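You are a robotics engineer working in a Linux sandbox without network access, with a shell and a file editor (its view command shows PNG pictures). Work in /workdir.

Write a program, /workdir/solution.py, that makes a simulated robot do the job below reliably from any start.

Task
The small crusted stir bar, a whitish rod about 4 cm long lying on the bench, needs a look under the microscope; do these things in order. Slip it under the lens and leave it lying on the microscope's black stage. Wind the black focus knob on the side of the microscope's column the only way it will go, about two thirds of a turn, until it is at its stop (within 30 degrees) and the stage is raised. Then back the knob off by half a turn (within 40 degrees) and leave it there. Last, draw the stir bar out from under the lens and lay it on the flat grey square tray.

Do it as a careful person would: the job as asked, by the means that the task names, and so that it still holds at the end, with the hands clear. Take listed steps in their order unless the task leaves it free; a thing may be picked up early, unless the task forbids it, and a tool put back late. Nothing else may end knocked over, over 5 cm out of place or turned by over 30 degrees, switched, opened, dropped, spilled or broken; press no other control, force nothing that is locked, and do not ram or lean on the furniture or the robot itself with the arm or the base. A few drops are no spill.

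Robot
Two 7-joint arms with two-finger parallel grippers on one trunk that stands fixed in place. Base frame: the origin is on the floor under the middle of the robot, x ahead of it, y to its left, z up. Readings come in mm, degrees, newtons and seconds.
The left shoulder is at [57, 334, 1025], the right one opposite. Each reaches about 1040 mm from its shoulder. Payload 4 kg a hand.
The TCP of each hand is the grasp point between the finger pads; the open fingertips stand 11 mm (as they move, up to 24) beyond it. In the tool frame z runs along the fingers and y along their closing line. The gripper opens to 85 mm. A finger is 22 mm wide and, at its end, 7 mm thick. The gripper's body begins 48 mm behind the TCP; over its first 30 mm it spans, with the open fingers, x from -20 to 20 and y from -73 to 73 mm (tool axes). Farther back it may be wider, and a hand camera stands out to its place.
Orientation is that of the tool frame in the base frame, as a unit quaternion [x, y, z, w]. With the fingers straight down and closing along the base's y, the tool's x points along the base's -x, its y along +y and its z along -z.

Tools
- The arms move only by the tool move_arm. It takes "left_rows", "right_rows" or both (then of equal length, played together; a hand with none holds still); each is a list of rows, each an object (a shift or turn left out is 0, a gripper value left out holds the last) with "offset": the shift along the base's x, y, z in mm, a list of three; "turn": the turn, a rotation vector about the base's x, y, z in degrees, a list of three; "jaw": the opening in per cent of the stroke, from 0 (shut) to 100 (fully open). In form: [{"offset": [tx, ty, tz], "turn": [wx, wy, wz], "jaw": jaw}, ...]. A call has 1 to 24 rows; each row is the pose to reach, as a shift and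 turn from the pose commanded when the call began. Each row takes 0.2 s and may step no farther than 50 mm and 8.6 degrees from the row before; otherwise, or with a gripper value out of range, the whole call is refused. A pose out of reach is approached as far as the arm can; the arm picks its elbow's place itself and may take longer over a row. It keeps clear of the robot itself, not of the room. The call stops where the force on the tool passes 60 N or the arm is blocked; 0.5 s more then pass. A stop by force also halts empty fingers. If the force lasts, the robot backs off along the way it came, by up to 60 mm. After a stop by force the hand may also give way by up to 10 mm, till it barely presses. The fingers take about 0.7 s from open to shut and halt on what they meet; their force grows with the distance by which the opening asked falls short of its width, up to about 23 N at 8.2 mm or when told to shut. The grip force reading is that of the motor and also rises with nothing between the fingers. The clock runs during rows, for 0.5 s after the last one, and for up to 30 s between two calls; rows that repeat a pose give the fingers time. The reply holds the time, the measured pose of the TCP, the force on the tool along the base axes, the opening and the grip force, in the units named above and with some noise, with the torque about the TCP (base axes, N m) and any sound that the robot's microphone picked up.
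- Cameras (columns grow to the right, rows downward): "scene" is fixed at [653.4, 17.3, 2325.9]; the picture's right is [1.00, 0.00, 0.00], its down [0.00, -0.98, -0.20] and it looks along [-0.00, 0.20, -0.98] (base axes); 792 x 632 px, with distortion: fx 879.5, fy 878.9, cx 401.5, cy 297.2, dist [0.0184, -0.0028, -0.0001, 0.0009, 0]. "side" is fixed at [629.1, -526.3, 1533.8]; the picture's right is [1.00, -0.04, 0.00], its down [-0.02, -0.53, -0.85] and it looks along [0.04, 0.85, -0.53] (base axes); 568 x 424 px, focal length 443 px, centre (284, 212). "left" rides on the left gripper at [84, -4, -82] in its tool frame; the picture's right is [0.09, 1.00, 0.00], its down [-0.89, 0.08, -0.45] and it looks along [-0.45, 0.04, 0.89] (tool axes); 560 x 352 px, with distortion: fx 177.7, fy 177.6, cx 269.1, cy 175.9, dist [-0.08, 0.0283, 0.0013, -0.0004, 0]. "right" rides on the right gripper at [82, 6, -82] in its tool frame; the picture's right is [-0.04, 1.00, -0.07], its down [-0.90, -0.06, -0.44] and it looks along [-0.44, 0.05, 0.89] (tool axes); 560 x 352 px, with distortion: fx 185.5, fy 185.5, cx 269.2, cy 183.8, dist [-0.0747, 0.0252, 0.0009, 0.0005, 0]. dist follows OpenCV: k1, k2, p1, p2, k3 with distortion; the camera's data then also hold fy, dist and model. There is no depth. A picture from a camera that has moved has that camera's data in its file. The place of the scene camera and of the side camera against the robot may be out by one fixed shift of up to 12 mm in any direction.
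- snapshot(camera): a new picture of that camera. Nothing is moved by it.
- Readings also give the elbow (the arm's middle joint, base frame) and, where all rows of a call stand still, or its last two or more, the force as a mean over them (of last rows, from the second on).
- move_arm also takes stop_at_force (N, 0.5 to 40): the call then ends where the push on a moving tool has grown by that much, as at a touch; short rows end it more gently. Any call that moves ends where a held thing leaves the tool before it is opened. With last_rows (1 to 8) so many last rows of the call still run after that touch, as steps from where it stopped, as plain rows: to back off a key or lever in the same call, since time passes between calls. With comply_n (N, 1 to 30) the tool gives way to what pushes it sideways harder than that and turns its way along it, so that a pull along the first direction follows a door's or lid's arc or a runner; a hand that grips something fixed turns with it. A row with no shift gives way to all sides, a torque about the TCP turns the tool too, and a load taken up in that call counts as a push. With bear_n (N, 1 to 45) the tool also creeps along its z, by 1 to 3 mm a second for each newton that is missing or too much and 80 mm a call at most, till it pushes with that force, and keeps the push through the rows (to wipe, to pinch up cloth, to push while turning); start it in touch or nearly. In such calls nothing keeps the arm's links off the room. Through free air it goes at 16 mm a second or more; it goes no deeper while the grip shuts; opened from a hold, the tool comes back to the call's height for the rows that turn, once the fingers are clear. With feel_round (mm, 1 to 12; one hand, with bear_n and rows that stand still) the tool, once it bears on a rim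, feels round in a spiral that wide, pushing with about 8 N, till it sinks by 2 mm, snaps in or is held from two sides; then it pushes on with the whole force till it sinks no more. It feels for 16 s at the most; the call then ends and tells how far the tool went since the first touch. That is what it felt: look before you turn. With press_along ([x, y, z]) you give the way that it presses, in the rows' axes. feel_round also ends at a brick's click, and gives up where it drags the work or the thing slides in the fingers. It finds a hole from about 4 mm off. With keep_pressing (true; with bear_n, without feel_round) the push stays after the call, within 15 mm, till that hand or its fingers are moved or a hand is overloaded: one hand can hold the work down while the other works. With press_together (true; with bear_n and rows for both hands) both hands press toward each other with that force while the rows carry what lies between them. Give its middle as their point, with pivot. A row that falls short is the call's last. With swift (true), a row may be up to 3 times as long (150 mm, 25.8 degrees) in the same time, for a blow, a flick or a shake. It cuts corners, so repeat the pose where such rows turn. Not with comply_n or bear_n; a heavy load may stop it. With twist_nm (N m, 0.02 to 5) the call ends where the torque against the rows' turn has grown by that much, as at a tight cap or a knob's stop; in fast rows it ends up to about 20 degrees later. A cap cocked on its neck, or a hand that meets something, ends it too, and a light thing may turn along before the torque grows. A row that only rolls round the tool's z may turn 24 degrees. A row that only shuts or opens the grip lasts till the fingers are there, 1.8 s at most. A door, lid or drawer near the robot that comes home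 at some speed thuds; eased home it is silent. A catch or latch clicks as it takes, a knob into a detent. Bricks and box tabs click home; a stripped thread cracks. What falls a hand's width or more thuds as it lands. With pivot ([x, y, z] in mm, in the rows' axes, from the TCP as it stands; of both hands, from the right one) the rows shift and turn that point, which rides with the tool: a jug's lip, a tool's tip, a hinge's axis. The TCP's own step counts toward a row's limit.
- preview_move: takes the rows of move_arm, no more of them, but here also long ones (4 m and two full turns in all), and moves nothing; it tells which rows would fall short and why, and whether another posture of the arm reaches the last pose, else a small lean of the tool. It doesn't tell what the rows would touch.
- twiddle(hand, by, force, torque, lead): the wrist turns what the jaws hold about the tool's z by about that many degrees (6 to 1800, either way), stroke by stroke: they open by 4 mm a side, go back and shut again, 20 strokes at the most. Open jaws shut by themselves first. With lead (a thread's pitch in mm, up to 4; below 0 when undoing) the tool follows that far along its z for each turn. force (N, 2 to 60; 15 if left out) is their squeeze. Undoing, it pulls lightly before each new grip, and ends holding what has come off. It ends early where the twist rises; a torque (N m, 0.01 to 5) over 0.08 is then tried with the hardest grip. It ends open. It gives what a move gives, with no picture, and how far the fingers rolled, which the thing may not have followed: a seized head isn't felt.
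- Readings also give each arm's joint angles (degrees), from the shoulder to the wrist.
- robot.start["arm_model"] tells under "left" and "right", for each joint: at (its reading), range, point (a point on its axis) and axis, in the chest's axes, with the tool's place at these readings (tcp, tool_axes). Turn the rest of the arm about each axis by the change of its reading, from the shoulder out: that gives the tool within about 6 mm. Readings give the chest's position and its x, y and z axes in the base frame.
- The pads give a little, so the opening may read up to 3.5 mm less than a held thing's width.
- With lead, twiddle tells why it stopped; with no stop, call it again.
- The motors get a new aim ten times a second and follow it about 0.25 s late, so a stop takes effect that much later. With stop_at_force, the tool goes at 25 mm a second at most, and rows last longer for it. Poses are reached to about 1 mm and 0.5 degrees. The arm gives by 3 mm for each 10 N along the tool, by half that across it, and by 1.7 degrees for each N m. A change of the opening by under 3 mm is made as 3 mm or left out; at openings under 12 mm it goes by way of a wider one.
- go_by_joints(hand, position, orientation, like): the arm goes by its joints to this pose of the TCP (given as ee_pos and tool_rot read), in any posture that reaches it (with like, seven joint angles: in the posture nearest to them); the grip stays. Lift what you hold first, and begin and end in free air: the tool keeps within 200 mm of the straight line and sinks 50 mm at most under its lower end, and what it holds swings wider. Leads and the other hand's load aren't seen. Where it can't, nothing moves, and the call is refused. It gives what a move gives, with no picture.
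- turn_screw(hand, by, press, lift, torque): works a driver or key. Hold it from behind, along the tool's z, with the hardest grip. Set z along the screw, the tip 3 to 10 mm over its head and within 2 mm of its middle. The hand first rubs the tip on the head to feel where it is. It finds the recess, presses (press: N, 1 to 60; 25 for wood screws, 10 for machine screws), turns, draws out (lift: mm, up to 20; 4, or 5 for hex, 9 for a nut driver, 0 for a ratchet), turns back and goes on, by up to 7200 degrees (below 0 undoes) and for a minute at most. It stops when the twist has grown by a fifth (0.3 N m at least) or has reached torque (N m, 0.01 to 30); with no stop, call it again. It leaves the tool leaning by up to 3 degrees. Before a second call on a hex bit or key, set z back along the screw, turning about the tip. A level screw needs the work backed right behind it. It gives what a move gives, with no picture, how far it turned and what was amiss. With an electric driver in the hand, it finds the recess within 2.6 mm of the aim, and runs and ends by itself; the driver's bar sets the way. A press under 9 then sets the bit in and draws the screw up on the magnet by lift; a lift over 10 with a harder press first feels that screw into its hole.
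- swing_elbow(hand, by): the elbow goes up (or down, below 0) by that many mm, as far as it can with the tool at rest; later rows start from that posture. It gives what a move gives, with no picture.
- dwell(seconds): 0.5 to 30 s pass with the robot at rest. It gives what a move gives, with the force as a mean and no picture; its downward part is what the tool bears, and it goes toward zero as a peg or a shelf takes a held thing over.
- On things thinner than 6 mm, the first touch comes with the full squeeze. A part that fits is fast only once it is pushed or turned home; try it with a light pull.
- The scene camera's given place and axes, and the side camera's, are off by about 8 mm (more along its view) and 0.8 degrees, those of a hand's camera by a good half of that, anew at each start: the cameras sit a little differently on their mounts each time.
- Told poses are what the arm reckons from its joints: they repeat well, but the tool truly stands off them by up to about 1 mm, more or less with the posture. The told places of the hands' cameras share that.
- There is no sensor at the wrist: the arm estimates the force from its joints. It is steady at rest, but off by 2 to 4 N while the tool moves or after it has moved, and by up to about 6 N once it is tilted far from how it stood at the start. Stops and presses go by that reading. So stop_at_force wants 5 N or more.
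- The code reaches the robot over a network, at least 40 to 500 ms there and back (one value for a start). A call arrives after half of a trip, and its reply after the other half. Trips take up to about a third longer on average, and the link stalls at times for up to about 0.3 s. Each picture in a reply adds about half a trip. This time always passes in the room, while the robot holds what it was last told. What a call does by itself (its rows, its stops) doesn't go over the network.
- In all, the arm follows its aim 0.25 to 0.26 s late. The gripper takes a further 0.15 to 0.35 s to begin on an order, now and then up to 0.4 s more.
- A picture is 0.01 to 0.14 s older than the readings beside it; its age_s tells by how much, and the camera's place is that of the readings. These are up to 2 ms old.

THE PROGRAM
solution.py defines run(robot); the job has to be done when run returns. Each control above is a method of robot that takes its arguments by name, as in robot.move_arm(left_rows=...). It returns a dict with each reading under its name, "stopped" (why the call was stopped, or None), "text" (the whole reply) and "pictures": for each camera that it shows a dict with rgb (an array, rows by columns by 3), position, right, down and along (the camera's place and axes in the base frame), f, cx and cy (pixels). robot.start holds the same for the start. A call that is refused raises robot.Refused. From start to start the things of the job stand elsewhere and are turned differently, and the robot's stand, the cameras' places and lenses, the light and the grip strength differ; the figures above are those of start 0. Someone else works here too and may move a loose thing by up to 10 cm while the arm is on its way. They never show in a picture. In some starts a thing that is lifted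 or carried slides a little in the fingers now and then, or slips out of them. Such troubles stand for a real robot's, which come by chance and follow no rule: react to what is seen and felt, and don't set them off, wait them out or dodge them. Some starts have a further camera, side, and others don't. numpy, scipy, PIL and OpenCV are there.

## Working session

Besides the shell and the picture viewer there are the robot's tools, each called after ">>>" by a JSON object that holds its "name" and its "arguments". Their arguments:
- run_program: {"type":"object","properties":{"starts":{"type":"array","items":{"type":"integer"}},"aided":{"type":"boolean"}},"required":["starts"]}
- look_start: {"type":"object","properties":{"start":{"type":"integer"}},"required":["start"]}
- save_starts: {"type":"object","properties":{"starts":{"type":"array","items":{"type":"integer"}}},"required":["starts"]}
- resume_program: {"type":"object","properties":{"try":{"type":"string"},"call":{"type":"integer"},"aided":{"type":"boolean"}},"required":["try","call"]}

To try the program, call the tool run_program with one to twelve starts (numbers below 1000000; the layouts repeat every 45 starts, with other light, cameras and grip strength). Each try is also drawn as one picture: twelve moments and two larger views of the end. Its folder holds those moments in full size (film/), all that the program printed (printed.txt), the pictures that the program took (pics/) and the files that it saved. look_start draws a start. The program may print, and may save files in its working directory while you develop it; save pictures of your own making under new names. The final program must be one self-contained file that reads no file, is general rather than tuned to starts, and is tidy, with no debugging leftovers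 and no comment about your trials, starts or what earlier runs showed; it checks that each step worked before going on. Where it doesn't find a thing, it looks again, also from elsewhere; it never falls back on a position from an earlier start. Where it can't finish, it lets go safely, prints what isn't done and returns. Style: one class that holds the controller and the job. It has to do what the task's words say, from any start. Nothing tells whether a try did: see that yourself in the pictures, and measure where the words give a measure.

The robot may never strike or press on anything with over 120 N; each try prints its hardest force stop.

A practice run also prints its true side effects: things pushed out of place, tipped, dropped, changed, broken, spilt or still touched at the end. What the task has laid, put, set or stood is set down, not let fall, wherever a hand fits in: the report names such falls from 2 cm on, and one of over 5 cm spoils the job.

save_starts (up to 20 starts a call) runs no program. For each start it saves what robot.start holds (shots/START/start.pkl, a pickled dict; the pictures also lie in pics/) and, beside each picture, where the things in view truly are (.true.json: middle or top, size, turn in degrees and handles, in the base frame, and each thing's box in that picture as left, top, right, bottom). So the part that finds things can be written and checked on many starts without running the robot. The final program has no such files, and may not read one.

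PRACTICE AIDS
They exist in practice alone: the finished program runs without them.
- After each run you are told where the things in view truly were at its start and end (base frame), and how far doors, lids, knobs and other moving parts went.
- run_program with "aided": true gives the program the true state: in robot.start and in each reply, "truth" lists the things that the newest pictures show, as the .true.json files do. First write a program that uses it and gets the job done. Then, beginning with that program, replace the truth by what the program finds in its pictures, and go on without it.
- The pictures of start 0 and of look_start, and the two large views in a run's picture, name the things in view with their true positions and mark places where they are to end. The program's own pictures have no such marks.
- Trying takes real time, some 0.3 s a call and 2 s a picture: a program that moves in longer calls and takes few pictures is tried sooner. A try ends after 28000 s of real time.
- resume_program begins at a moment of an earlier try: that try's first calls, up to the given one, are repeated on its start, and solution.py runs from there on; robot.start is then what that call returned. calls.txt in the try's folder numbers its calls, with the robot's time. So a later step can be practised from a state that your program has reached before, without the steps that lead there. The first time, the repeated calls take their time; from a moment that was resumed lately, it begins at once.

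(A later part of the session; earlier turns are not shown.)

```bash
cd /workdir && wc -l main.py && sed -n 1,420p main.py
```

```text
1241 main.py
"""Lay a stir bar under a microscope's lens, work the focus knob, and put the bar on a tray.

Lengths are in mm and angles in degrees. The microscope's own frame has its origin on the
lowered stage right under the lens, x to its right (the knob's side), y to its back, z up.
"""
import collections
import functools
import itertools

import cv2
import numpy as np
from scipy.ndimage import gaussian_filter1d, map_coordinates
from scipy.optimize import least_squares
from scipy.spatial import ConvexHull
from scipy.spatial.transform import Rotation

HANDS = {"left": 1, "right": -1}
UP = np.array([0.0, 0.0, 1.0])


# ---------------------------------------------------------------- geometry

def turn_about(axis, angle):
    return Rotation.from_rotvec(np.multiply(axis, angle), degrees=True).as_matrix()


def turn_vector(matrix):
    return Rotation.from_matrix(matrix).as_rotvec(degrees=True)


def direction(heading):
    return np.array([np.cos(np.radians(heading)), np.sin(np.radians(heading)), 0.0])


def heading_of(vector):
    return float(np.degrees(np.arctan2(vector[1], vector[0])))


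def wrap(angle, period=360.0):
    return (angle + period / 2) % period - period / 2


def attitude(heading, tilt):
    """Tool axes with the fingers along heading, tilt below level, and the camera on top."""
    c, s, _ = direction(tilt)
    return turn_about(UP, heading) @ np.array([[s, 0, c], [0, -1, 0], [c, 0, -s]])


def box(xs, ys, zs):
    return np.array(list(itertools.product(xs, ys, zs)), float)


def prism(half_x, outline):
    return np.array([[x, y, z] for x in (-half_x, half_x) for y, z in outline], float)


def cylinder(axis, ends, centre, radius, sides=10):
    ring = np.array([direction(360 * k / sides)[:2] for k in range(sides)]) * radius + centre
    return np.vstack([np.insert(ring, axis, end, 1) for end in ends])


def faces(corners):
    """The planes that bound a convex body, as rows of outward normal and offset."""
    return np.unique(ConvexHull(corners).equations.round(5), axis=0)


def gap(points, bodies):
    """A lower bound of the distance from the points to the nearest of these convex bodies."""
    return min(float((body[:, :3] @ points.T + body[:, 3:]).max(0).min()) for body in bodies)


def grid(half, step):
    """Level offsets of the cells of a square map; its columns run along x, its rows along y."""
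    x, y = np.meshgrid(*[np.arange(-half, half + step / 2, step)] * 2)
    return np.dstack([x, y, np.zeros_like(x)])


def routes(start, goal):
    """Ways between two postures in short legs: direct, then with the arm raised or swung aside."""
    shifts = [[swing, -lift, 0, 0, 0, 0, 0] for swing in (0, -12, 12, -25, 25) for lift in (0, 4, 8, 14, 22, 32)]
    detours = [[start + share * (goal - start) + shift for share in shares]
               for shift in sorted(shifts[1:], key=np.linalg.norm) for shares in ((0.33, 0.67), (0, 1))]
    for detour in [[]] + detours:
        legs = [np.linspace(a, b, int(np.abs(b - a)[:6].max() / 55) + 2)[1:]
                for a, b in itertools.pairwise([start, *detour, goal])]
        yield np.vstack([start] + legs)


# ---------------------------------------------------------------- the shapes of things

def on_panel(xs, ups, heights=(0.0,)):
    """Points of the microscope's sloping front panel."""
    c, s, _ = direction(28.6)
    return box(xs, ups, heights) @ np.array([[1, 0, 0], [0, c, s], [0, -s, c]]) + [0, -103.6, -95.6]


STAGE_HEIGHT, STAGE_TRAVEL = 130.0, 4.0
BLUE_KEY, RED_SWITCH = np.array([-68, -106.5, -91.0]), np.array([72, -107, -91.0])
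KNOB = np.array([58.0, 103.1, 20.0])
KNOB_FACE, KNOB_WIDTH, KNOB_RANGE = 60.5, 48.0, 240.0
BAR_LENGTH, BAR_WIDTH = 38.0, 8.0
TRAY_SIDE, TRAY_HEIGHT = 120.0, 4.0
UPPER_ARM, FOREARM, HAND_LENGTH = 420.8, 314.3, 309.5
FINGER_WIDTH, FULLY_OPEN, KNOB_OPENING, PLAY = 22.0, 85.0, 62.0, 16.0
SEARCH_HALF, MAP_HALF, MAP_STEP = 600.0, 860.0, 4.0
ATTEMPTS = 12
# Views of the microscope: distance before the lens, height over the stage, tilt and roll.
SURVEY = [(260, 60, 28, 0), (200, 50, 20, 60), (180, 10, 0, 0), (200, 50, 20, -60)]

# A hold on the bar: across it or by its ends, the fingers' tilt, and how far they end short of its middle.
Grip = collections.namedtuple("Grip", "width tilt short")
LOW_GRIP = Grip(BAR_WIDTH, 28, 4)
GRIPS = [Grip(BAR_WIDTH, tilt, short) for tilt in (28, 21, 15) for short in (4, 12)]
GRIPS += [Grip(BAR_LENGTH, tilt, -2) for tilt in (28, 21, 15)]
GRIPS += [Grip(width, tilt, short) for width in (BAR_WIDTH, BAR_LENGTH)
          for tilt, short in ((45, 0), (60, 2), (75, 6), (89, 11))]

MICROSCOPE = {name: faces(corners) for name, corners in {
    "base": prism(95, [(-127, -130), (-127, -107), (-67, -75), (145, -75), (145, -130)]),
    "key": on_panel((-82, -54), (-16, 16), (0, 10)),
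    "switch": on_panel((58, 84), (-16, 16), (0, 10)),
    "stage": box((-70, 70), (-59, 73), (-12, 0)),
    "column": box((-36, 36), (72, 136), (-75, 200)),
    "head": box((-33, 33), (-28, 100), (140, 200)),
    "screen": box((-112, 112), (5, 55), (190, 330)),
    "turret": cylinder(2, (100, 140), (0, 10), 33),
    "objectives": box((-45, 45), (12, 55), (62, 105)),
    "lens": np.vstack([cylinder(2, (36,), (0, 0), 8), cylinder(2, (100,), (0, 0), 12)]),
    "stem": cylinder(0, (36, 50), KNOB[1:], 12),
    "knob": cylinder(0, (51, 61), KNOB[1:], 24),
}.items()}
RAISED_STAGE = faces(box((-70, 70), (-59, 73), (-12, STAGE_TRAVEL)))

# Convex parts with a clear outline: their corners, and 1 if darker than the surround, else -1.
OUTLINES = {
    "panel": (on_panel((-88.5, 88.5), (-20.0, 40.1)), 1),
    "display": (on_panel((-40.2, 40.2), (-12.6, 11.9)), -1),
    "stage": (box((-69.3, 69.3), (-58.8, 72.4), (-11.2, -0.7)), 1),
    "lamp": (cylinder(2, (-74.9, -57.5), (0, 0), 23.2, 24), 1),
    "knob": (cylinder(0, (51.5, 59.6), KNOB[1:], 22.6, 32), 1),
}


def fingertip(opening):
    """How far the fingertips stand beyond the TCP at this opening."""
    return np.sqrt(57.5 ** 2 - (opening / 2 - 5.7) ** 2) - 33.0


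def hand_parts(opening):
    """The fingers, gripper, cameras and wrist as convex bodies in the tool frame."""
    y, z = opening / 2, fingertip(opening)
    finger = [
        prism(11, [(y, z), (y + 7.5, z), (y + 8, z - 38), (y, z - 38)]),
        prism(8, [(y + 7, z - 1), (y + 14, z - 12), (y + 15, z - 38), (y + 7, z - 38)]),
        prism(14, [(y + 1, z - 38), (y + 15, z - 37), (y + 31, z - 46), (y + 31, z - 56), (y + 1, z - 50)]),
        prism(20, [(y + 1, z - 41), (y + 12, z - 40), (y + 14, z - 49), (20, -82), (6, -78)]),
        prism(14, [(y + 20, z - 48), (y + 31, z - 48), (61 + y / 6, -63 - 0.6 * y), (30, -92)]),
    ]
    return finger + [part * [1, -1, 1] for part in finger] + [
        np.vstack([box((-20, 20), (-22, 22), (-62,)), cylinder(2, (-145, -88), (0, 0), 41)]),
        box((-55, -30), (-20, 20), (-124, -80)),
        box((30, 100), (-26, 26), (-112, -78)),
        box((30, 92), (-48, 48), (-165, -128)),
        cylinder(2, (-350, -145), (0, 0), 47),
    ]


@functools.lru_cache(maxsize=None)
def hand_points(opening):
    """Points all over the hand's surface, densest on the fingers."""
    clouds = []
    for part in hand_parts(opening):
        spacing = 3.0 if part[:, 2].max() > -45 else 9.0
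        points = []
        for triangle in part[ConvexHull(part).simplices]:
            n = int(np.linalg.norm(triangle - np.roll(triangle, 1, 0), axis=1).max() / spacing) + 1
            shares = [(i, j, n - i - j) for i in range(n + 1) for j in range(n + 1 - i)]
            points.append(np.array(shares) / n @ triangle)
        points = np.vstack([part] + points)
        clouds.append(points[np.unique((points / spacing).round(), axis=0, return_index=True)[1]])
    return np.vstack(clouds)


# ---------------------------------------------------------------- cameras and pictures

def camera_pose(view, error=None):
    """A view's true place and axes, given the error of its camera's mount (shift and turn)."""
    error = view["mount"] if error is None else error
    axes = np.array([view["right"], view["down"], view["along"]], float).T
    return view["position"] + axes @ error[:3], axes @ turn_about(error[3:], 1.0)


def distort(view, x, y):
    k1, k2, p1, p2, k3 = view.get("dist", np.zeros(5))
    r2 = x * x + y * y
    limited = np.minimum(r2, 6.0)
    gain = np.maximum(1 + limited * (k1 + limited * (k2 + limited * k3)), 0.6)
    return (x * gain + 2 * p1 * x * y + p2 * (r2 + 2 * x * x),
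            y * gain + 2 * p2 * x * y + p1 * (r2 + 2 * y * y))


def project(view, points, error=None):
    """The pixels at which points of the base frame show."""
    eye, axes = camera_pose(view, error)
    local = (points - eye) @ axes
    depth = np.maximum(local[..., 2], 0.2 * np.hypot(local[..., 0], local[..., 1]) + 1e-6)
    x, y = distort(view, local[..., 0] / depth, local[..., 1] / depth)
    return np.stack([view["cx"] + view["f"] * x, view["cy"] + view.get("fy", view["f"]) * y], -1) - 0.5


def sight_line(view, pixel):
    """The direction in the base frame in which a pixel looks."""
    goal = (np.add(pixel, 0.5) - [view["cx"], view["cy"]]) / [view["f"], view.get("fy", view["f"])]
    guess = goal.copy()
    for _ in range(40):
        guess += 0.5 * (goal - distort(view, *guess))
    return camera_pose(view)[1] @ np.append(guess, 1.0)


def sample(image, pixels):
    return map_coordinates(image, [pixels[..., 1], pixels[..., 0]], order=1)


def flatten(view, points):
    """The colours that a view shows at a grid of points, and which of them it sees."""
    pixels = project(view, points).clip(-9999, 9999).astype(np.float32)
    colour = cv2.remap(view["colour"], pixels, None, cv2.INTER_LINEAR, borderMode=cv2.BORDER_REPLICATE)
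    return colour, cv2.remap(view["clear"], pixels, None, cv2.INTER_NEAREST) > 0


def neutral_colours(rgb):
    """The picture without its colour cast; most of the room is grey."""
    soft = cv2.blur(rgb.astype(np.float32), (5, 5))[::3, ::3].reshape(-1, 3) + 1
    soft = soft[soft.mean(1) >= np.percentile(soft.mean(1), 25)]
    return rgb.astype(np.float32) / np.median(soft / soft.mean(1, keepdims=True), axis=0)


def best_matches(image, step, headings, rate, count):
    """Slide a pattern over a square map at several headings; gives (score, offset, heading)s.

    rate gets a function mean(x, y, length, width), the map's mean over a patch of the pattern.
    """
    size, middle = image.shape[::-1], (len(image) - 1) / 2
    best, which = np.zeros(image.shape, np.float32), np.zeros(image.shape)
    for heading in headings:
        warp = cv2.getRotationMatrix2D((middle, middle), float(heading), 1.0)
        turned = cv2.warpAffine(image, warp, size, borderMode=cv2.BORDER_REPLICATE)

        def mean(x, y, length, width):
            patch = cv2.blur(turned, (int(length / step) | 1, int(width / step) | 1))
            return np.roll(patch, (-round(y / step), -round(x / step)), (0, 1))

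        score = cv2.warpAffine(rate(mean), warp, size, flags=cv2.INTER_LINEAR | cv2.WARP_INVERSE_MAP)
        which[score > best] = heading
        best = np.maximum(best, score)
    matches = []
    for _ in range(count):
        _, score, _, cell = cv2.minMaxLoc(best)
        matches.append((score, np.append(np.subtract(cell, middle) * step, 0), which[cell[::-1]]))
        cv2.circle(best, cell, int(20 / step), 0, -1)
    return matches


def outline_samples(view, corners, eye, axes):
    """Points a few pixels apart on a convex part's outline, and the outline's direction there."""
    local = (corners - eye) @ axes
    if local[:, 2].min() < 20:
        return np.empty((0, 3)), np.empty((0, 3))
    flat = view["f"] * local[:, :2] / local[:, 2:]
    ring = cv2.convexHull(flat.astype(np.float32), returnPoints=False).ravel()
    points, ways = [], []
    for a, b in zip(ring, np.roll(ring, -1)):
        n = int(np.clip(np.linalg.norm(flat[b] - flat[a]) / 3 - 1, 1, 24))
        way = corners[b] - corners[a]
        points += [corners[a] + way * (k + 1) / (n + 1) for k in range(n)]
        ways += [way / np.linalg.norm(way)] * n
    return np.array(points), np.array(ways)


def hidden_by(body, eye, points, margin=2.0):
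    """Which points lie behind or inside a convex body, seen from eye."""
    slope = (points - eye) @ body[:, :3].T + 1e-9
    cut = (margin - body[:, :3] @ eye - body[:, 3]) / slope
    enter, leave = np.where(slope < 0, cut, 0).max(1), np.where(slope > 0, cut, 1).min(1)
    return enter < leave


def nearest_edges(view, points, ways, polarity, reach):
    """Search across an expected outline for the picture's edge: pixels, normals, and which exist."""
    pixels = project(view, points)
    along = project(view, points + 0.1 * ways) - pixels
    normals = along[:, ::-1] * [1, -1] * polarity / (np.linalg.norm(along, axis=1, keepdims=True) + 1e-12)
    steps = np.arange(-reach - 2, reach + 2.1, 0.25)
    profile = sample(view["grey"], pixels[:, None] + steps[:, None] * normals[:, None])
    rise = 4 * gaussian_filter1d(profile, 2.5, axis=1, order=1)
    peak = rise[:, 8:-8].argmax(1) + 8
    before, top, after = (rise[np.arange(len(peak)), peak + k] for k in (-1, 0, 1))
    shift = steps[peak] + 0.125 * (before - after) / np.minimum(before - 2 * top + after, -1e-6)
    return pixels + shift[:, None] * normals, normals, top >= np.maximum(np.maximum(before, after), 5.0)


# ---------------------------------------------------------------- finding things

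def microscope_edges(view, pose, reach):
    """Model points, the edge pixels found for them, their normals, and how many were sought."""
    origin, frame = pose[:3], turn_about(UP, pose[3])
    eye, axes = camera_pose(view)
    eye, axes = (eye - origin) @ frame, frame.T @ axes
    found, sought = [], 0
    for name, (corners, polarity) in OUTLINES.items():
        points, ways = outline_samples(view, corners, eye, axes)
        shown = sample(view["clear"], project(view, points @ frame.T + origin)) > 0.99
        for other in MICROSCOPE.keys() - {name, "base", "key", "switch"}:
            shown &= ~hidden_by(MICROSCOPE[other], eye, eye + 0.97 * (points - eye))
        points, ways = points[shown], ways[shown]
        pixels, normals, real = nearest_edges(view, points @ frame.T + origin, ways @ frame.T, polarity, reach)
        found.append((points[real], pixels[real], normals[real]))
        sought += len(points)
    return [np.vstack(column) for column in zip(*found)] + [sought]


def fit_microscope(views, pose, pose_doubt, mount_doubt, reaches):
    """Fit the microscope's pose (x, y, z, yaw) and one camera's mount error to its views.

    The doubts tell by how many mm each may be out. The mount is corrected in place.
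    Gives the pose and the share of the outlines that the pictures bear out.
    """
    mount = views[0]["mount"]
    spread = np.concatenate([pose_doubt * np.array([1, 1, 1, 0.2]), mount_doubt * np.array([1, 1, 1.5, 0.12, 0.12, 0.12]),
                             np.full(3 * len(views), 0.3)])
    given, change = np.concatenate([pose, mount, np.zeros(3 * len(views))]), np.zeros(len(spread))

    def misses(change):
        state, parts = given + change * spread, []
        for view, wobble, (points, pixels, normals, _) in zip(views, state[10:].reshape(-1, 3), edges):
            shown = project(view, points @ turn_about(UP, state[3]).T + state[:3] + wobble, state[4:10])
            parts.append(((shown - pixels) * normals).sum(1))
        return np.concatenate(parts)

    def costs(change, scale):
        miss = misses(change)
        return np.append(np.sign(miss) * scale * np.sqrt(np.log1p((miss / scale) ** 2)), 0.6 * change)

    for reach in reaches:
        edges = [microscope_edges(view, pose, reach) for view in views]
        change = least_squares(costs, change, args=(max(0.3, reach / 5),), max_nfev=12).x
        pose, mount[:], _ = np.split(given + change * spread, [4, 10])
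    return pose, np.sum(np.abs(misses(change)) < 0.8) / max(sum(sought for *_, sought in edges), 60)


def guess_microscope(view):
    """Rough poses of the microscope, best first: its panel, sought beside each red or blue spot."""
    red, green, blue = cv2.GaussianBlur(view["colour"], (0, 0), 0.8).transpose(2, 0, 1) + 10
    tints = [(BLUE_KEY, blue / np.maximum(red, 0.85 * green)), (RED_SWITCH, red / np.maximum(green, blue))]
    light = np.vstack([on_panel(range(-33, 34, 6), (-6, 6)), box((-85, -70, -55, 55, 70, 85), (-62,), (-75,))])
    dark = np.vstack([on_panel((-49, 51), range(-12, 19, 6)), on_panel(range(-36, 37, 12), (18,)),
                      box(range(-80, 81, 20), (-150,), (-130,)), box((-115, 115), (-110, -80), (-110,))])
    pattern = np.vstack([BLUE_KEY, RED_SWITCH, light, dark])
    shade = np.repeat([1.0, 0.0], [len(light), len(dark)])
    yaws, eye, guesses = np.arange(-180, 180, 2.0), camera_pose(view)[0], []
    frames = turn_about(yaws[:, None], UP).transpose(0, 2, 1)
    for key, tint in tints:
        spots = cv2.morphologyEx((tint > 1.45).astype(np.uint8), cv2.MORPH_CLOSE, np.ones((3, 3)))
        _, _, stats, centres = cv2.connectedComponentsWithStats(spots)
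        for centre in centres[(stats[:, 4] > 8) & (stats[:, 4] < 1500)]:
            line, trials = sight_line(view, centre), []
            for height in range(800, 1000, 25):
                points = eye + line * (eye[2] - height) / max(-line[2], 0.05) + (pattern - key) @ frames
                pixels = project(view, points)
                greys = np.log(sample(view["grey"], pixels[:, 2:]) + 10)
                match = ((greys - greys.mean(1, keepdims=True)) * shade).mean(1) / (greys.std(1) * shade.std() + 0.02)
                match += 0.5 * sum((sample(tints[k][1], pixels[:, k]) - 1).clip(0, 0.4) for k in (0, 1))
                best = match.argmax()
                trials.append((match[best], *(points[best, 0] - BLUE_KEY @ frames[best]), yaws[best]))
            guesses.append(max(trials))
    return [np.array(guess[1:]) for guess in sorted(guesses, reverse=True)[:3] if guess[0] > 0.85]


def find_bench_edge(view, foot):
    """The bench's front edge, between the robot and the microscope's foot: (inward, offset)."""
    best, edge = 0.08, None
    for heading in heading_of(foot) + np.arange(-45, 45, 0.5):
        inward, along = direction(heading), direction(heading + 90)
        offsets = foot @ inward - np.arange(600, 300, -3.0)
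        points = foot + np.arange(-450, 451, 15)[:, None, None] * along + (offsets - foot @ inward)[:, None] * inward
        pixels = project(view, points)
        level, seen = np.log(sample(view["grey"], pixels) + 5), sample(view["clear"], pixels) > 0.99
        step = ((level[:, :-4] - level[:, 4:]).clip(-0.3, 0.3) * (seen[:, :-4] & seen[:, 4:])).mean(0)
        if step.max() > best:
            best, edge = step.max(), (inward, offsets[step.argmax() + 2])
    return edge


def crust_map(view, points, step, smear):
    """How much lighter or browner than its surround each cell of a map is; also how much browner."""
    colour, seen = flatten(view, points)
    ground = cv2.medianBlur(colour.clip(0, 255).astype(np.uint8), int((31 + 2 * smear) / step) | 1).astype(np.float32)
    excess = (colour - ground) / (0.5 * ground.mean(2, keepdims=True) + 30)
    plain = seen & (ground[..., 2] > 0.65 * ground[..., 0] - 6)
    brown = (excess[..., 0] - excess[..., 2]) * plain
    return (excess[..., 0].clip(0) * plain + 1.5 * brown.clip(0)).clip(0, 0.9), brown


def find_bars(view, centre, half, step):
    """Rods like the stir bar at the height of centre, best first, as (score, middle, heading)."""
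    def rate(mean):
        inside = np.min([mean(x, 0, 11, 5) for x in (-12, 0, 12)], axis=0)
        around = [mean(x, side * (11 + smear / 2), 20, 4) for x in (-10, 10) for side in (-1, 1)]
        around += [mean(side * (27 + smear / 2), 0, 5, 7) for side in (-1, 1)]
        return inside - 1.3 * np.max(around, axis=0)

    sight = camera_pose(view)[0] - centre
    smear = min(BAR_WIDTH * (np.linalg.norm(sight) / abs(sight[2]) - 1), 14)  # a slanting view widens the bar
    crust, _ = crust_map(view, centre + grid(half, step), step, smear)
    cells, bars = grid(40, 0.5), []
    for score, offset, heading in best_matches(crust, step, range(0, 180, 10), rate, 8):
        if score < 0.1:
            break
        crust, brown = crust_map(view, centre + offset + cells, 0.5, smear)
        middle = np.zeros(3)
```

```bash
cd /workdir && sed -n 420,840p main.py
```

```text
        middle = np.zeros(3)
        for _ in range(3):
            x, y, _ = np.abs((cells - middle) @ turn_about(UP, heading)).transpose(2, 0, 1)
            level = np.median(crust[(x < 15) & (y < 2.5)])
            weight = (crust - 0.3 * level).clip(0, 0.3 * level) * (x < 25 + smear / 2) * (y < 8 + smear / 2) + 1e-9
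            middle = np.average(cells.reshape(-1, 3), axis=0, weights=weight.ravel())
            spreads, axes = np.linalg.eigh(np.cov(cells.reshape(-1, 3)[:, :2].T, aweights=weight.ravel()))
            heading = heading_of(axes[:, 1])
        width, length = np.sqrt(12 * spreads.clip(0))
        tint = np.average(brown, weights=weight)
        if 30 < length < 49 + smear and 5 < width < 15 + smear and tint > 0.06:
            bars.append((score + min(tint, 0.3), centre + offset + middle, heading))
    return sorted(bars, key=lambda bar: -bar[0])


def find_trays(view, centre, half, step):
    """Plain grey squares like the tray at the height of centre, as (score, middle, heading)."""
    def rate(mean):
        inner, outer, steps = TRAY_SIDE / 2 - 7, TRAY_SIDE / 2 + 7, []
        for side, at in itertools.product((-1, 1), (-36, 0, 36)):
            steps.append(mean(side * inner, at, 6, 32) - mean(side * outer, at, 6, 32))
            steps.append(mean(at, side * inner, 32, 6) - mean(at, side * outer, 32, 6))
        return np.clip(np.array(steps) / 0.2, -1, 1).mean(0)

    colour, seen = flatten(view, centre + grid(half, step))
    level = np.log(colour.mean(2) + 5)
    level[~seen] = np.percentile(level[seen], 30) + 0.2 if seen.any() else 0.0
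    cells, trays = grid(76, 2), []
    ring = np.abs(cells).max(2)
    for score, offset, heading in best_matches(level, step, range(0, 90, 5), rate, 20):
        colour, seen = flatten(view, centre + offset + cells @ turn_about(UP, heading).T)
        if score > 0.82 and seen[ring < 48].mean() > 0.6:
            inside = cv2.blur(colour, (3, 3))[seen & (ring < 48)] + 5
            shade, (low, high) = np.median(inside, axis=0), np.percentile(inside.mean(1), (12, 85))
            if np.ptp(shade) < 0.2 * shade.max() and high < 1.35 * low and low < 2.5 * np.median(colour[ring > 66] + 5):
                trays.append((score, centre + offset, heading))
    return trays


def find_clutter(view, points):
    """Which cells of a map are not bare bench, that is wide, smooth, dark and grey; and which are seen."""
    colour, seen = flatten(view, points)
    colour = cv2.GaussianBlur(colour, (0, 0), 0.7)
    level = np.log(colour.mean(2) + 10)
    level -= np.percentile(level[seen], 30) if seen.any() else 0.0
    smooth = cv2.morphologyEx(level, cv2.MORPH_GRADIENT, np.ones((3, 3))) < 0.24
    bare = seen & smooth & (np.ptp(colour, axis=2) < 0.18 * colour.max(2) + 6) & (level < 0.85)
    _, patches, stats, _ = cv2.connectedComponentsWithStats(bare.astype(np.uint8), connectivity=4)
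    dark_cells = np.bincount(patches[bare & (level < 0.3)], minlength=len(stats))
    clutter = seen & (dark_cells[patches] < (130 / MAP_STEP) ** 2)
    return cv2.morphologyEx(clutter.astype(np.uint8), cv2.MORPH_OPEN, np.ones((3, 3))) > 0, seen


def read_pointer(view, origin, frame):
    """The angle of the white line on the knob's face, rising as the knob is wound, or None."""
    angles = np.arange(0, 360, 2.0)
    ways = np.array([[0, -c, s] for c, s, _ in map(direction, angles)])[:, None]
    line = [KNOB_FACE, *KNOB[1:]] + np.arange(8, 19.0)[:, None] * ways
    left, middle, right = (
        sample(view["grey"], project(view, (line + aside * np.cross(ways, [1, 0, 0])) @ frame.T + origin))
        for aside in (-3.5, 0, 3.5))
    ridge = gaussian_filter1d(np.median(middle - np.maximum(left, right), axis=1).clip(0), 1.5, mode="wrap")
    return float(angles[ridge.argmax()]) if ridge.max() > 5 else None


# ---------------------------------------------------------------- the controller and the job

class StirBarJob:
    def __init__(self, robot):
        self.robot = robot
        self.readings = dict(robot.start)
        self.arms = robot.start["arm_model"]
        self.chest = np.array(robot.start["chest position"])
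        self.mounts = {camera: np.zeros(6) for camera in robot.start["pictures"]}
        self.room_cameras = sorted(self.mounts.keys() - HANDS.keys())
        self.way_back = {hand: [] for hand in HANDS}
        self.scope = None       # the microscope's x, y, z and yaw
        self.edge = None        # the bench's front edge
        self.overview = None    # the latest scene picture with both arms out of the way
        self.cells = None       # the places of a map's cells on the bench
        self.heights = None     # how high things may stand on them
        self.leeway = None      # how far they are from bulky things and from what is out of sight
        self.tray = None        # the middle of its floor and its heading
        self.bar = None         # the point under its middle and its heading, while known
        self.last_seen = None   # where to look for the bar first
        self.hand = None        # the hand that handles the bar
        self.grip = None        # how the bar is held, if it is
        self.taken_from = None  # where the held bar lay, and the hand's heading there
        self.laid = False       # whether the bar was set down since it was last taken up
        self.mishaps = []       # the tool's poses where it met something unforeseen
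        self.slant = None       # how far the fingers lean off the knob's axis
        self.sweep = None       # between which angles the hand can turn about that axis
        self.turn = None        # the hand's present angle about that axis
        self.pointer = None     # the angle of the knob's pointer before it was wound
        self.wound = 0.0        # how far the knob has turned
        self.stalls = 0         # strokes in a row that didn't turn it

    def run(self):
        steps = [
            ("find the microscope", self.get_bearings),
            ("lay the stir bar under the lens", self.put_under_lens),
            ("wind the focus knob to its stop", self.wind_knob),
            ("back the knob off by half a turn", self.back_knob_off),
            ("lay the stir bar on the tray", self.put_on_tray),
        ]
        try:
            while steps:
                steps[0][1]()
                print("Done:", steps.pop(0)[0])
        except RuntimeError as trouble:
            print(f"Giving up: {trouble}. Not done: {'; '.join(name for name, _ in steps)}.")
        for tidy in (self.put_down, self.park):
            try:
                self.attempt(lambda: tidy() or True)
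            except RuntimeError as trouble:
                print(f"Could not clear the hands: {trouble}.")

    def attempt(self, advance):
        """Repeat a part of the job, also after setbacks, until it reports that it is done."""
        for _ in range(ATTEMPTS):
            try:
                if advance():
                    return
            except RuntimeError as setback:
                print(f"Trying again: {setback}.")
        raise RuntimeError("too many setbacks")

    # ------------------------------------------------------------ moving

    def call(self, control, **arguments):
        """Run one of the robot's controls; gives why it stopped early, or None."""
        try:
            reply = getattr(self.robot, control)(**arguments)
        except self.robot.Refused as refusal:
            raise RuntimeError(f"{control} was refused: {refusal}") from refusal
        self.readings.update(reply)
        if self.grip and self.opening(self.hand) < 0.55 * self.grip.width:
            self.grip, self.last_seen = None, self.on_bench(self.pose(self.hand)[0])
            raise RuntimeError("the stir bar slipped out of the fingers")
        return reply["stopped"]

    def pose(self, hand):
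        return np.array(self.readings[f"{hand}_ee_pos"]), Rotation.from_quat(self.readings[f"{hand}_tool_rot"]).as_matrix()

    def opening(self, hand):
        return self.readings[f"{hand}_gripper_width"]

    def joints(self, hand):
        return np.array(self.readings[f"{hand}_joint angles"])

    def shoulder(self, hand):
        points = self.arms[hand]["point"]
        return self.chest + [*points[0][:2], points[1][2]]

    def wrist(self, hand, tcp, axes):
        """Where the wrist is at this pose, seen from the shoulder."""
        return tcp - HAND_LENGTH * axes[:, 2] - self.shoulder(hand)

    def reckon(self, hand, joints):
        """The tool's pose at these joint angles."""
        arm = self.arms[hand]
        tcp, axes = np.array(arm["tcp"]), np.array(arm["tool_axes"]).T
        for k in reversed(range(7)):
            turn = turn_about(arm["axis"][k], joints[k] - arm["at"][k])
            tcp, axes = arm["point"][k] + turn @ (tcp - arm["point"][k]), turn @ axes
        return self.chest + tcp, axes

    def posture(self, hand, tcp, axes, nods=(1, -1)):
        """Joint angles that reach this pose with the elbow up and the wrist bent one of these ways, or None."""
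        side, wrist = HANDS[hand], self.wrist(hand, tcp, axes)
        out, span, heading = np.linalg.norm(wrist[:2]), np.linalg.norm(wrist), heading_of(wrist)
        if out < 150 or not 300 < span < 726:
            return None
        bend = np.degrees(np.arccos((span ** 2 - UPPER_ARM ** 2 - FOREARM ** 2) / (2 * UPPER_ARM * FOREARM)))
        lean = heading_of([wrist[2], out]) - heading_of(FOREARM * direction(bend) + [UPPER_ARM, 0, 0])
        forearm = turn_about(UP, heading) @ turn_about([0, 1, 0], lean + bend)
        twist, nod, roll = Rotation.from_matrix(forearm.T @ axes @ turn_about(UP, 180)).as_euler("ZYZ", degrees=True)
        postures = [wrap(np.array([-side * heading, lean, 0, bend, side * twist, way * nod, side * roll])
                         + (way < 0) * np.array([0, 0, 0, 0, 180, 0, 180])) for way in nods]
        best = min(postures, key=lambda joints: np.linalg.norm((joints - 0.4 * self.joints(hand))[4:] * [1, 0.5, 1.2]))
        return best if np.all(np.abs(best) < np.array(self.arms[hand]["range"])[:, 1] - 8) else None

    def set_jaws(self, hand, opening):
        if abs(opening - self.opening(hand)) > 3:
            self.call("move_arm", **{f"{hand}_rows": [{"jaw": 100 * opening / FULLY_OPEN}]})

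    def follow(self, hand, poses, **guard):
        """Lead the tool through up to 24 poses; gives why it stopped early, or None."""
        tcp, axes = self.pose(hand)
        rows = [{"offset": (place - tcp).tolist(), "turn": turn_vector(turned @ axes.T).tolist()} for place, turned in poses]
        return self.call("move_arm", **{f"{hand}_rows": rows}, **guard)

    def move(self, hand, goal, goal_axes, step=15.0, **guard):
        """Move the tool along a short straight line; gives why it stopped early, or None."""
        tcp, axes = self.pose(hand)
        turn = turn_vector(goal_axes @ axes.T)
        count = min(int(max(np.linalg.norm(goal - tcp) / step, np.linalg.norm(turn) / 5)) + 1, 24)
        shares = np.arange(1, count + 1) / count
        return self.follow(hand, [(tcp + s * (goal - tcp), turn_about(turn, s) @ axes) for s in shares], **guard)

    def enter(self, hand, tcp, axes):
        """Move warily on toward the work, and note the way back."""
        self.way_back[hand].append(self.pose(hand))
        if self.move(hand, tcp, axes, step=5.0, stop_at_force=12) or np.linalg.norm(self.pose(hand)[0] - tcp) > 4:
            self.mishaps.append(self.pose(hand))
            raise RuntimeError(f"the {hand} hand was held up on its way in")

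    def withdraw(self, hand, keep=0):
        """Go back the way that the hand came in."""
        while len(self.way_back[hand]) > keep:
            self.move(hand, *self.way_back[hand][-1], step=8.0)
            self.way_back[hand].pop()

    def hand_cloud(self, tcp, axes, opening):
        return hand_points(4 * round(opening / 4)) @ axes.T + tcp

    def read_map(self, layer, points):
        columns, rows, _ = ((points - self.cells[0, 0]) / MAP_STEP).round().astype(int).clip(0, len(layer) - 1).T
        return layer[rows, columns]

    def room(self, tcp, axes, opening):
        """How far the hand is at this pose from the microscope, the bench and bulky things."""
        cloud = self.hand_cloud(tcp, axes, opening)
        local = self.local(cloud)
        leeway = MAP_HALF if self.leeway is None else self.read_map(self.leeway, cloud).min()
        return np.array([gap(local, MICROSCOPE.values()), local[:, 2].min() + STAGE_HEIGHT, leeway])

    def choose_route(self, hand, start, goal):
        """The most direct way on which the hand has room to spare, or as much as at its ends."""
        tight = []
        for route in routes(start, goal):
            if self.scope is None:
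                return route
            postures = np.vstack([np.linspace(a, b, 9) for a, b in itertools.pairwise(route)])
            rooms = np.array([self.room(*self.reckon(hand, joints), self.opening(hand)) for joints in postures])
            lack = np.min([rooms[0], rooms[-1], [35, 110, 70]], axis=0) - [6, 6, 20] - rooms.min(0)
            if np.all(lack < 0):
                return route
            if np.all(lack[:2] < 0):
                tight.append((lack[2] + len(tight), len(tight), route))
        if not tight:
            raise RuntimeError(f"the {hand} arm has no free way")
        return min(tight)[2]

    def go(self, hand, tcp, axes, nods=(1, -1)):
        """Go by the joints through free air."""
        goal = self.posture(hand, tcp, axes, nods)
        if goal is None:
            raise RuntimeError(f"a pose is out of the {hand} arm's reach")
        route = self.choose_route(hand, self.joints(hand), goal)
        poses = [self.reckon(hand, joints) for joints in route[1:-1]] + [(tcp, axes)]
        for (place, turned), joints in zip(poses, route[1:]):
            if not self.is_at(hand, place, turned) and self.call(
                    "go_by_joints", hand=hand, position=place.tolist(), like=joints.tolist(),
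                    orientation=Rotation.from_matrix(turned).as_quat().tolist()):
                self.mishaps.append((tcp, axes))
                raise RuntimeError(f"the {hand} arm was held up")

    def is_at(self, hand, tcp, axes):
        place, turned = self.pose(hand)
        return np.linalg.norm(place - tcp) < 3 and np.linalg.norm(turn_vector(turned @ axes.T)) < 2

    def drawn_in(self, hand, heading):
        return self.shoulder(hand) + 340 * direction(heading) + 130 * UP, attitude(heading, 75)

    def travel(self, hand, tcp, axes, nods=(1, -1)):
        """Take the tool to a pose in free air; for a wide swing an empty hand is drawn in."""
        self.withdraw(hand)
        headings = [heading_of(self.wrist(hand, *pose)) for pose in (self.pose(hand), (tcp, axes))]
        if self.grip is None and np.ptp(headings) > 40:
            for heading in headings:
                self.go(hand, *self.drawn_in(hand, heading))
        self.go(hand, tcp, axes, nods)

    def park(self, hands=HANDS):
        """Take the arms out to their sides, clear of the work and of the cameras' view."""
        for hand in sorted(hands, key=lambda hand: -len(self.way_back[hand])):
            self.travel(hand, *self.drawn_in(hand, 65 * HANDS[hand]))

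    # ------------------------------------------------------------ looking

    def point(self, local):
        """A point of the microscope's frame in the base frame."""
        return self.scope[:3] + turn_about(UP, self.scope[3]) @ local

    def local(self, points):
        return (points - self.scope[:3]) @ turn_about(UP, self.scope[3])

    def on_bench(self, point):
        return np.array([point[0], point[1], self.scope[2] - STAGE_HEIGHT])

    def under_lens(self):
        return self.point([0, 0, STAGE_TRAVEL * abs(self.wound) / KNOB_RANGE])

    def is_on(self, point, *parts):
        return gap(self.local(point[None]), [MICROSCOPE[part] for part in parts]) < 10 < self.height(point)

    def height(self, point):
        return point[2] - self.scope[2] + STAGE_HEIGHT

    def inset(self, points):
        """How far points lie behind the bench's front edge."""
        return points @ self.edge[0] - self.edge[1]

    def look(self, camera):
        """A new picture, with the robot's own parts marked as not clear."""
        if camera in HANDS:
            self.call("dwell", seconds=0.5)
        self.call("snapshot", camera=camera)
        view = dict(self.readings["pictures"][camera], mount=self.mounts[camera])
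        view["colour"] = neutral_colours(view["rgb"])
        view["grey"] = view["colour"].mean(2)
        clear = np.pad(np.ones(view["grey"][1:-1, 1:-1].shape, np.float32), 1)
        for hand in [camera] if camera in HANDS else HANDS:
            tcp, axes = self.pose(hand)
            parts = [part @ axes.T + tcp for part in hand_parts(self.opening(hand))]
            if hand == camera:
                parts = parts[:11]
            else:
                joints = [self.shoulder(hand), self.readings[f"{hand}_elbow"], tcp - HAND_LENGTH * axes[:, 2]]
                cubes = [box(*[(-48, 48)] * 3) + joint for joint in joints]
                parts += [np.vstack(cubes[:2]), np.vstack(cubes[1:])]
            for part in parts:
                cv2.fillConvexPoly(clear, cv2.convexHull(project(view, part).astype(np.int32)), 0)
        view["clear"] = cv2.erode(clear, np.ones((7, 7)))
        return view

    def spot_microscope(self, view):
        """Take the microscope's pose from one picture; tells whether it shows there."""
        guesses = guess_microscope(view) + ([] if self.scope is None else [self.scope])
        fits = [fit_microscope([view], guess, 60, 0, (10, 5, 3, 2, 2)) for guess in guesses]
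        pose, share = max(fits, key=lambda fit: fit[1], default=(None, 0))
        if share > 0.5:
            self.scope = pose
        return share > 0.5

    def vantages(self):
        """Pictures of the bench: from the room's cameras first, then from the hands."""
        yield from map(self.look, self.room_cameras)
        for hand, side in HANDS.items():
            for heading in (15 * side, -25 * side):
                self.travel(hand, self.shoulder(hand) + 520 * direction(heading) + 120 * UP, attitude(heading, 35))
                view = self.look(hand)
                self.park([hand])
                yield view

    def find_microscope(self):
        self.park()
        if not any(map(self.spot_microscope, self.vantages())):
            raise RuntimeError("the microscope is nowhere to be seen")

    def survey_poses(self, hand):
        """Poses that show the microscope to a hand from several angles, on the side that suits its arm."""
        def poses(heading):
            return [(self.scope[:3] - back * direction(heading) + height * UP,
                     attitude(heading, tilt) @ turn_about(UP, roll * HANDS[hand]))
                    for back, height, tilt, roll in SURVEY]

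        def strain(heading):
            postures = [self.posture(hand, *pose) for pose in poses(heading)]
            return max(np.inf if joints is None else abs(joints[3] - 90) for joints in postures)

        front = self.scope[3] + 90
        return poses(min(front + np.linspace(0, wrap(heading_of(self.scope[:3] - self.shoulder(hand)) - front), 7), key=strain))

    def survey(self, hand):
        """Fix the microscope's pose and the mount of the hand's camera; tells whether they fit."""
        self.travel(hand, *self.survey_poses(hand)[0])
        views = [self.look(hand)]
        if not self.spot_microscope(views[0]):
            self.find_microscope()
            return False
        for pose in self.survey_poses(hand)[1:]:
            self.travel(hand, *pose)
            views.append(self.look(hand))
        self.scope, share = fit_microscope(views, self.scope, 20, 4, (10, 7, 4, 2, 2))
        return share > 0.55

    def check_microscope(self, hand):
        """A close picture of the microscope; if that has been shifted, it is surveyed anew."""
        view = self.look(hand)
        pose, share = fit_microscope([view], self.scope, 3, 0, (8, 4, 2, 2))
        rivals = [fit_microscope([view], guess, 60, 0, (10, 5, 3, 2, 2)) for guess in guess_microscope(view)]
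        poses = [pose] + [other for other, other_share in rivals if other_share > share + 0.15]
        if share < 0.35 or np.linalg.norm(np.subtract(poses, self.scope), axis=1).max() > 8:
            self.find_microscope()
            self.attempt(lambda: self.survey(hand))
            raise RuntimeError("the microscope wasn't where it was expected")
        return view

    def get_bearings(self):
        self.find_microscope()
        before = self.point([0, -300, 0])
        self.hand = min(HANDS, key=lambda hand: np.linalg.norm(before - self.shoulder(hand)) - 50 * HANDS[hand])
        self.attempt(lambda: self.survey(self.hand))
        self.park()
        for view in map(self.look, self.room_cameras):
            if fit_microscope([view], self.scope, 0, 10, (20, 12, 6, 3, 2, 2))[1] < 0.5:
                view["mount"][:] = 0
            self.edge = self.edge or find_bench_edge(view, self.on_bench(self.scope))
        self.edge = self.edge or (direction(heading_of(self.scope)), 300.0)

    def is_in_work_area(self, point):
        return -15 < self.inset(point) < self.inset(self.scope[:3]) + 150

    def spot_tray(self, view):
        """Take the tray's pose from one picture; tells whether it shows there."""
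        for _, middle, heading in find_trays(view, self.point([0, -250, TRAY_HEIGHT - STAGE_HEIGHT]), SEARCH_HALF, 3.0):
            if self.is_in_work_area(middle):
                self.tray = middle, heading
                return True
        return False

    def take_overview(self):
        """Find the tray and map the bench, with both arms out of the way."""
        self.park()
        self.overview = self.look("scene")
        if not self.spot_tray(self.overview) and not any(map(self.spot_tray, self.vantages())):
            raise RuntimeError("the tray is nowhere to be seen")
        self.cells = self.point([0, -250, -STAGE_HEIGHT]) + grid(MAP_HALF, MAP_STEP)
        taken, seen = find_clutter(self.overview, self.cells)
```

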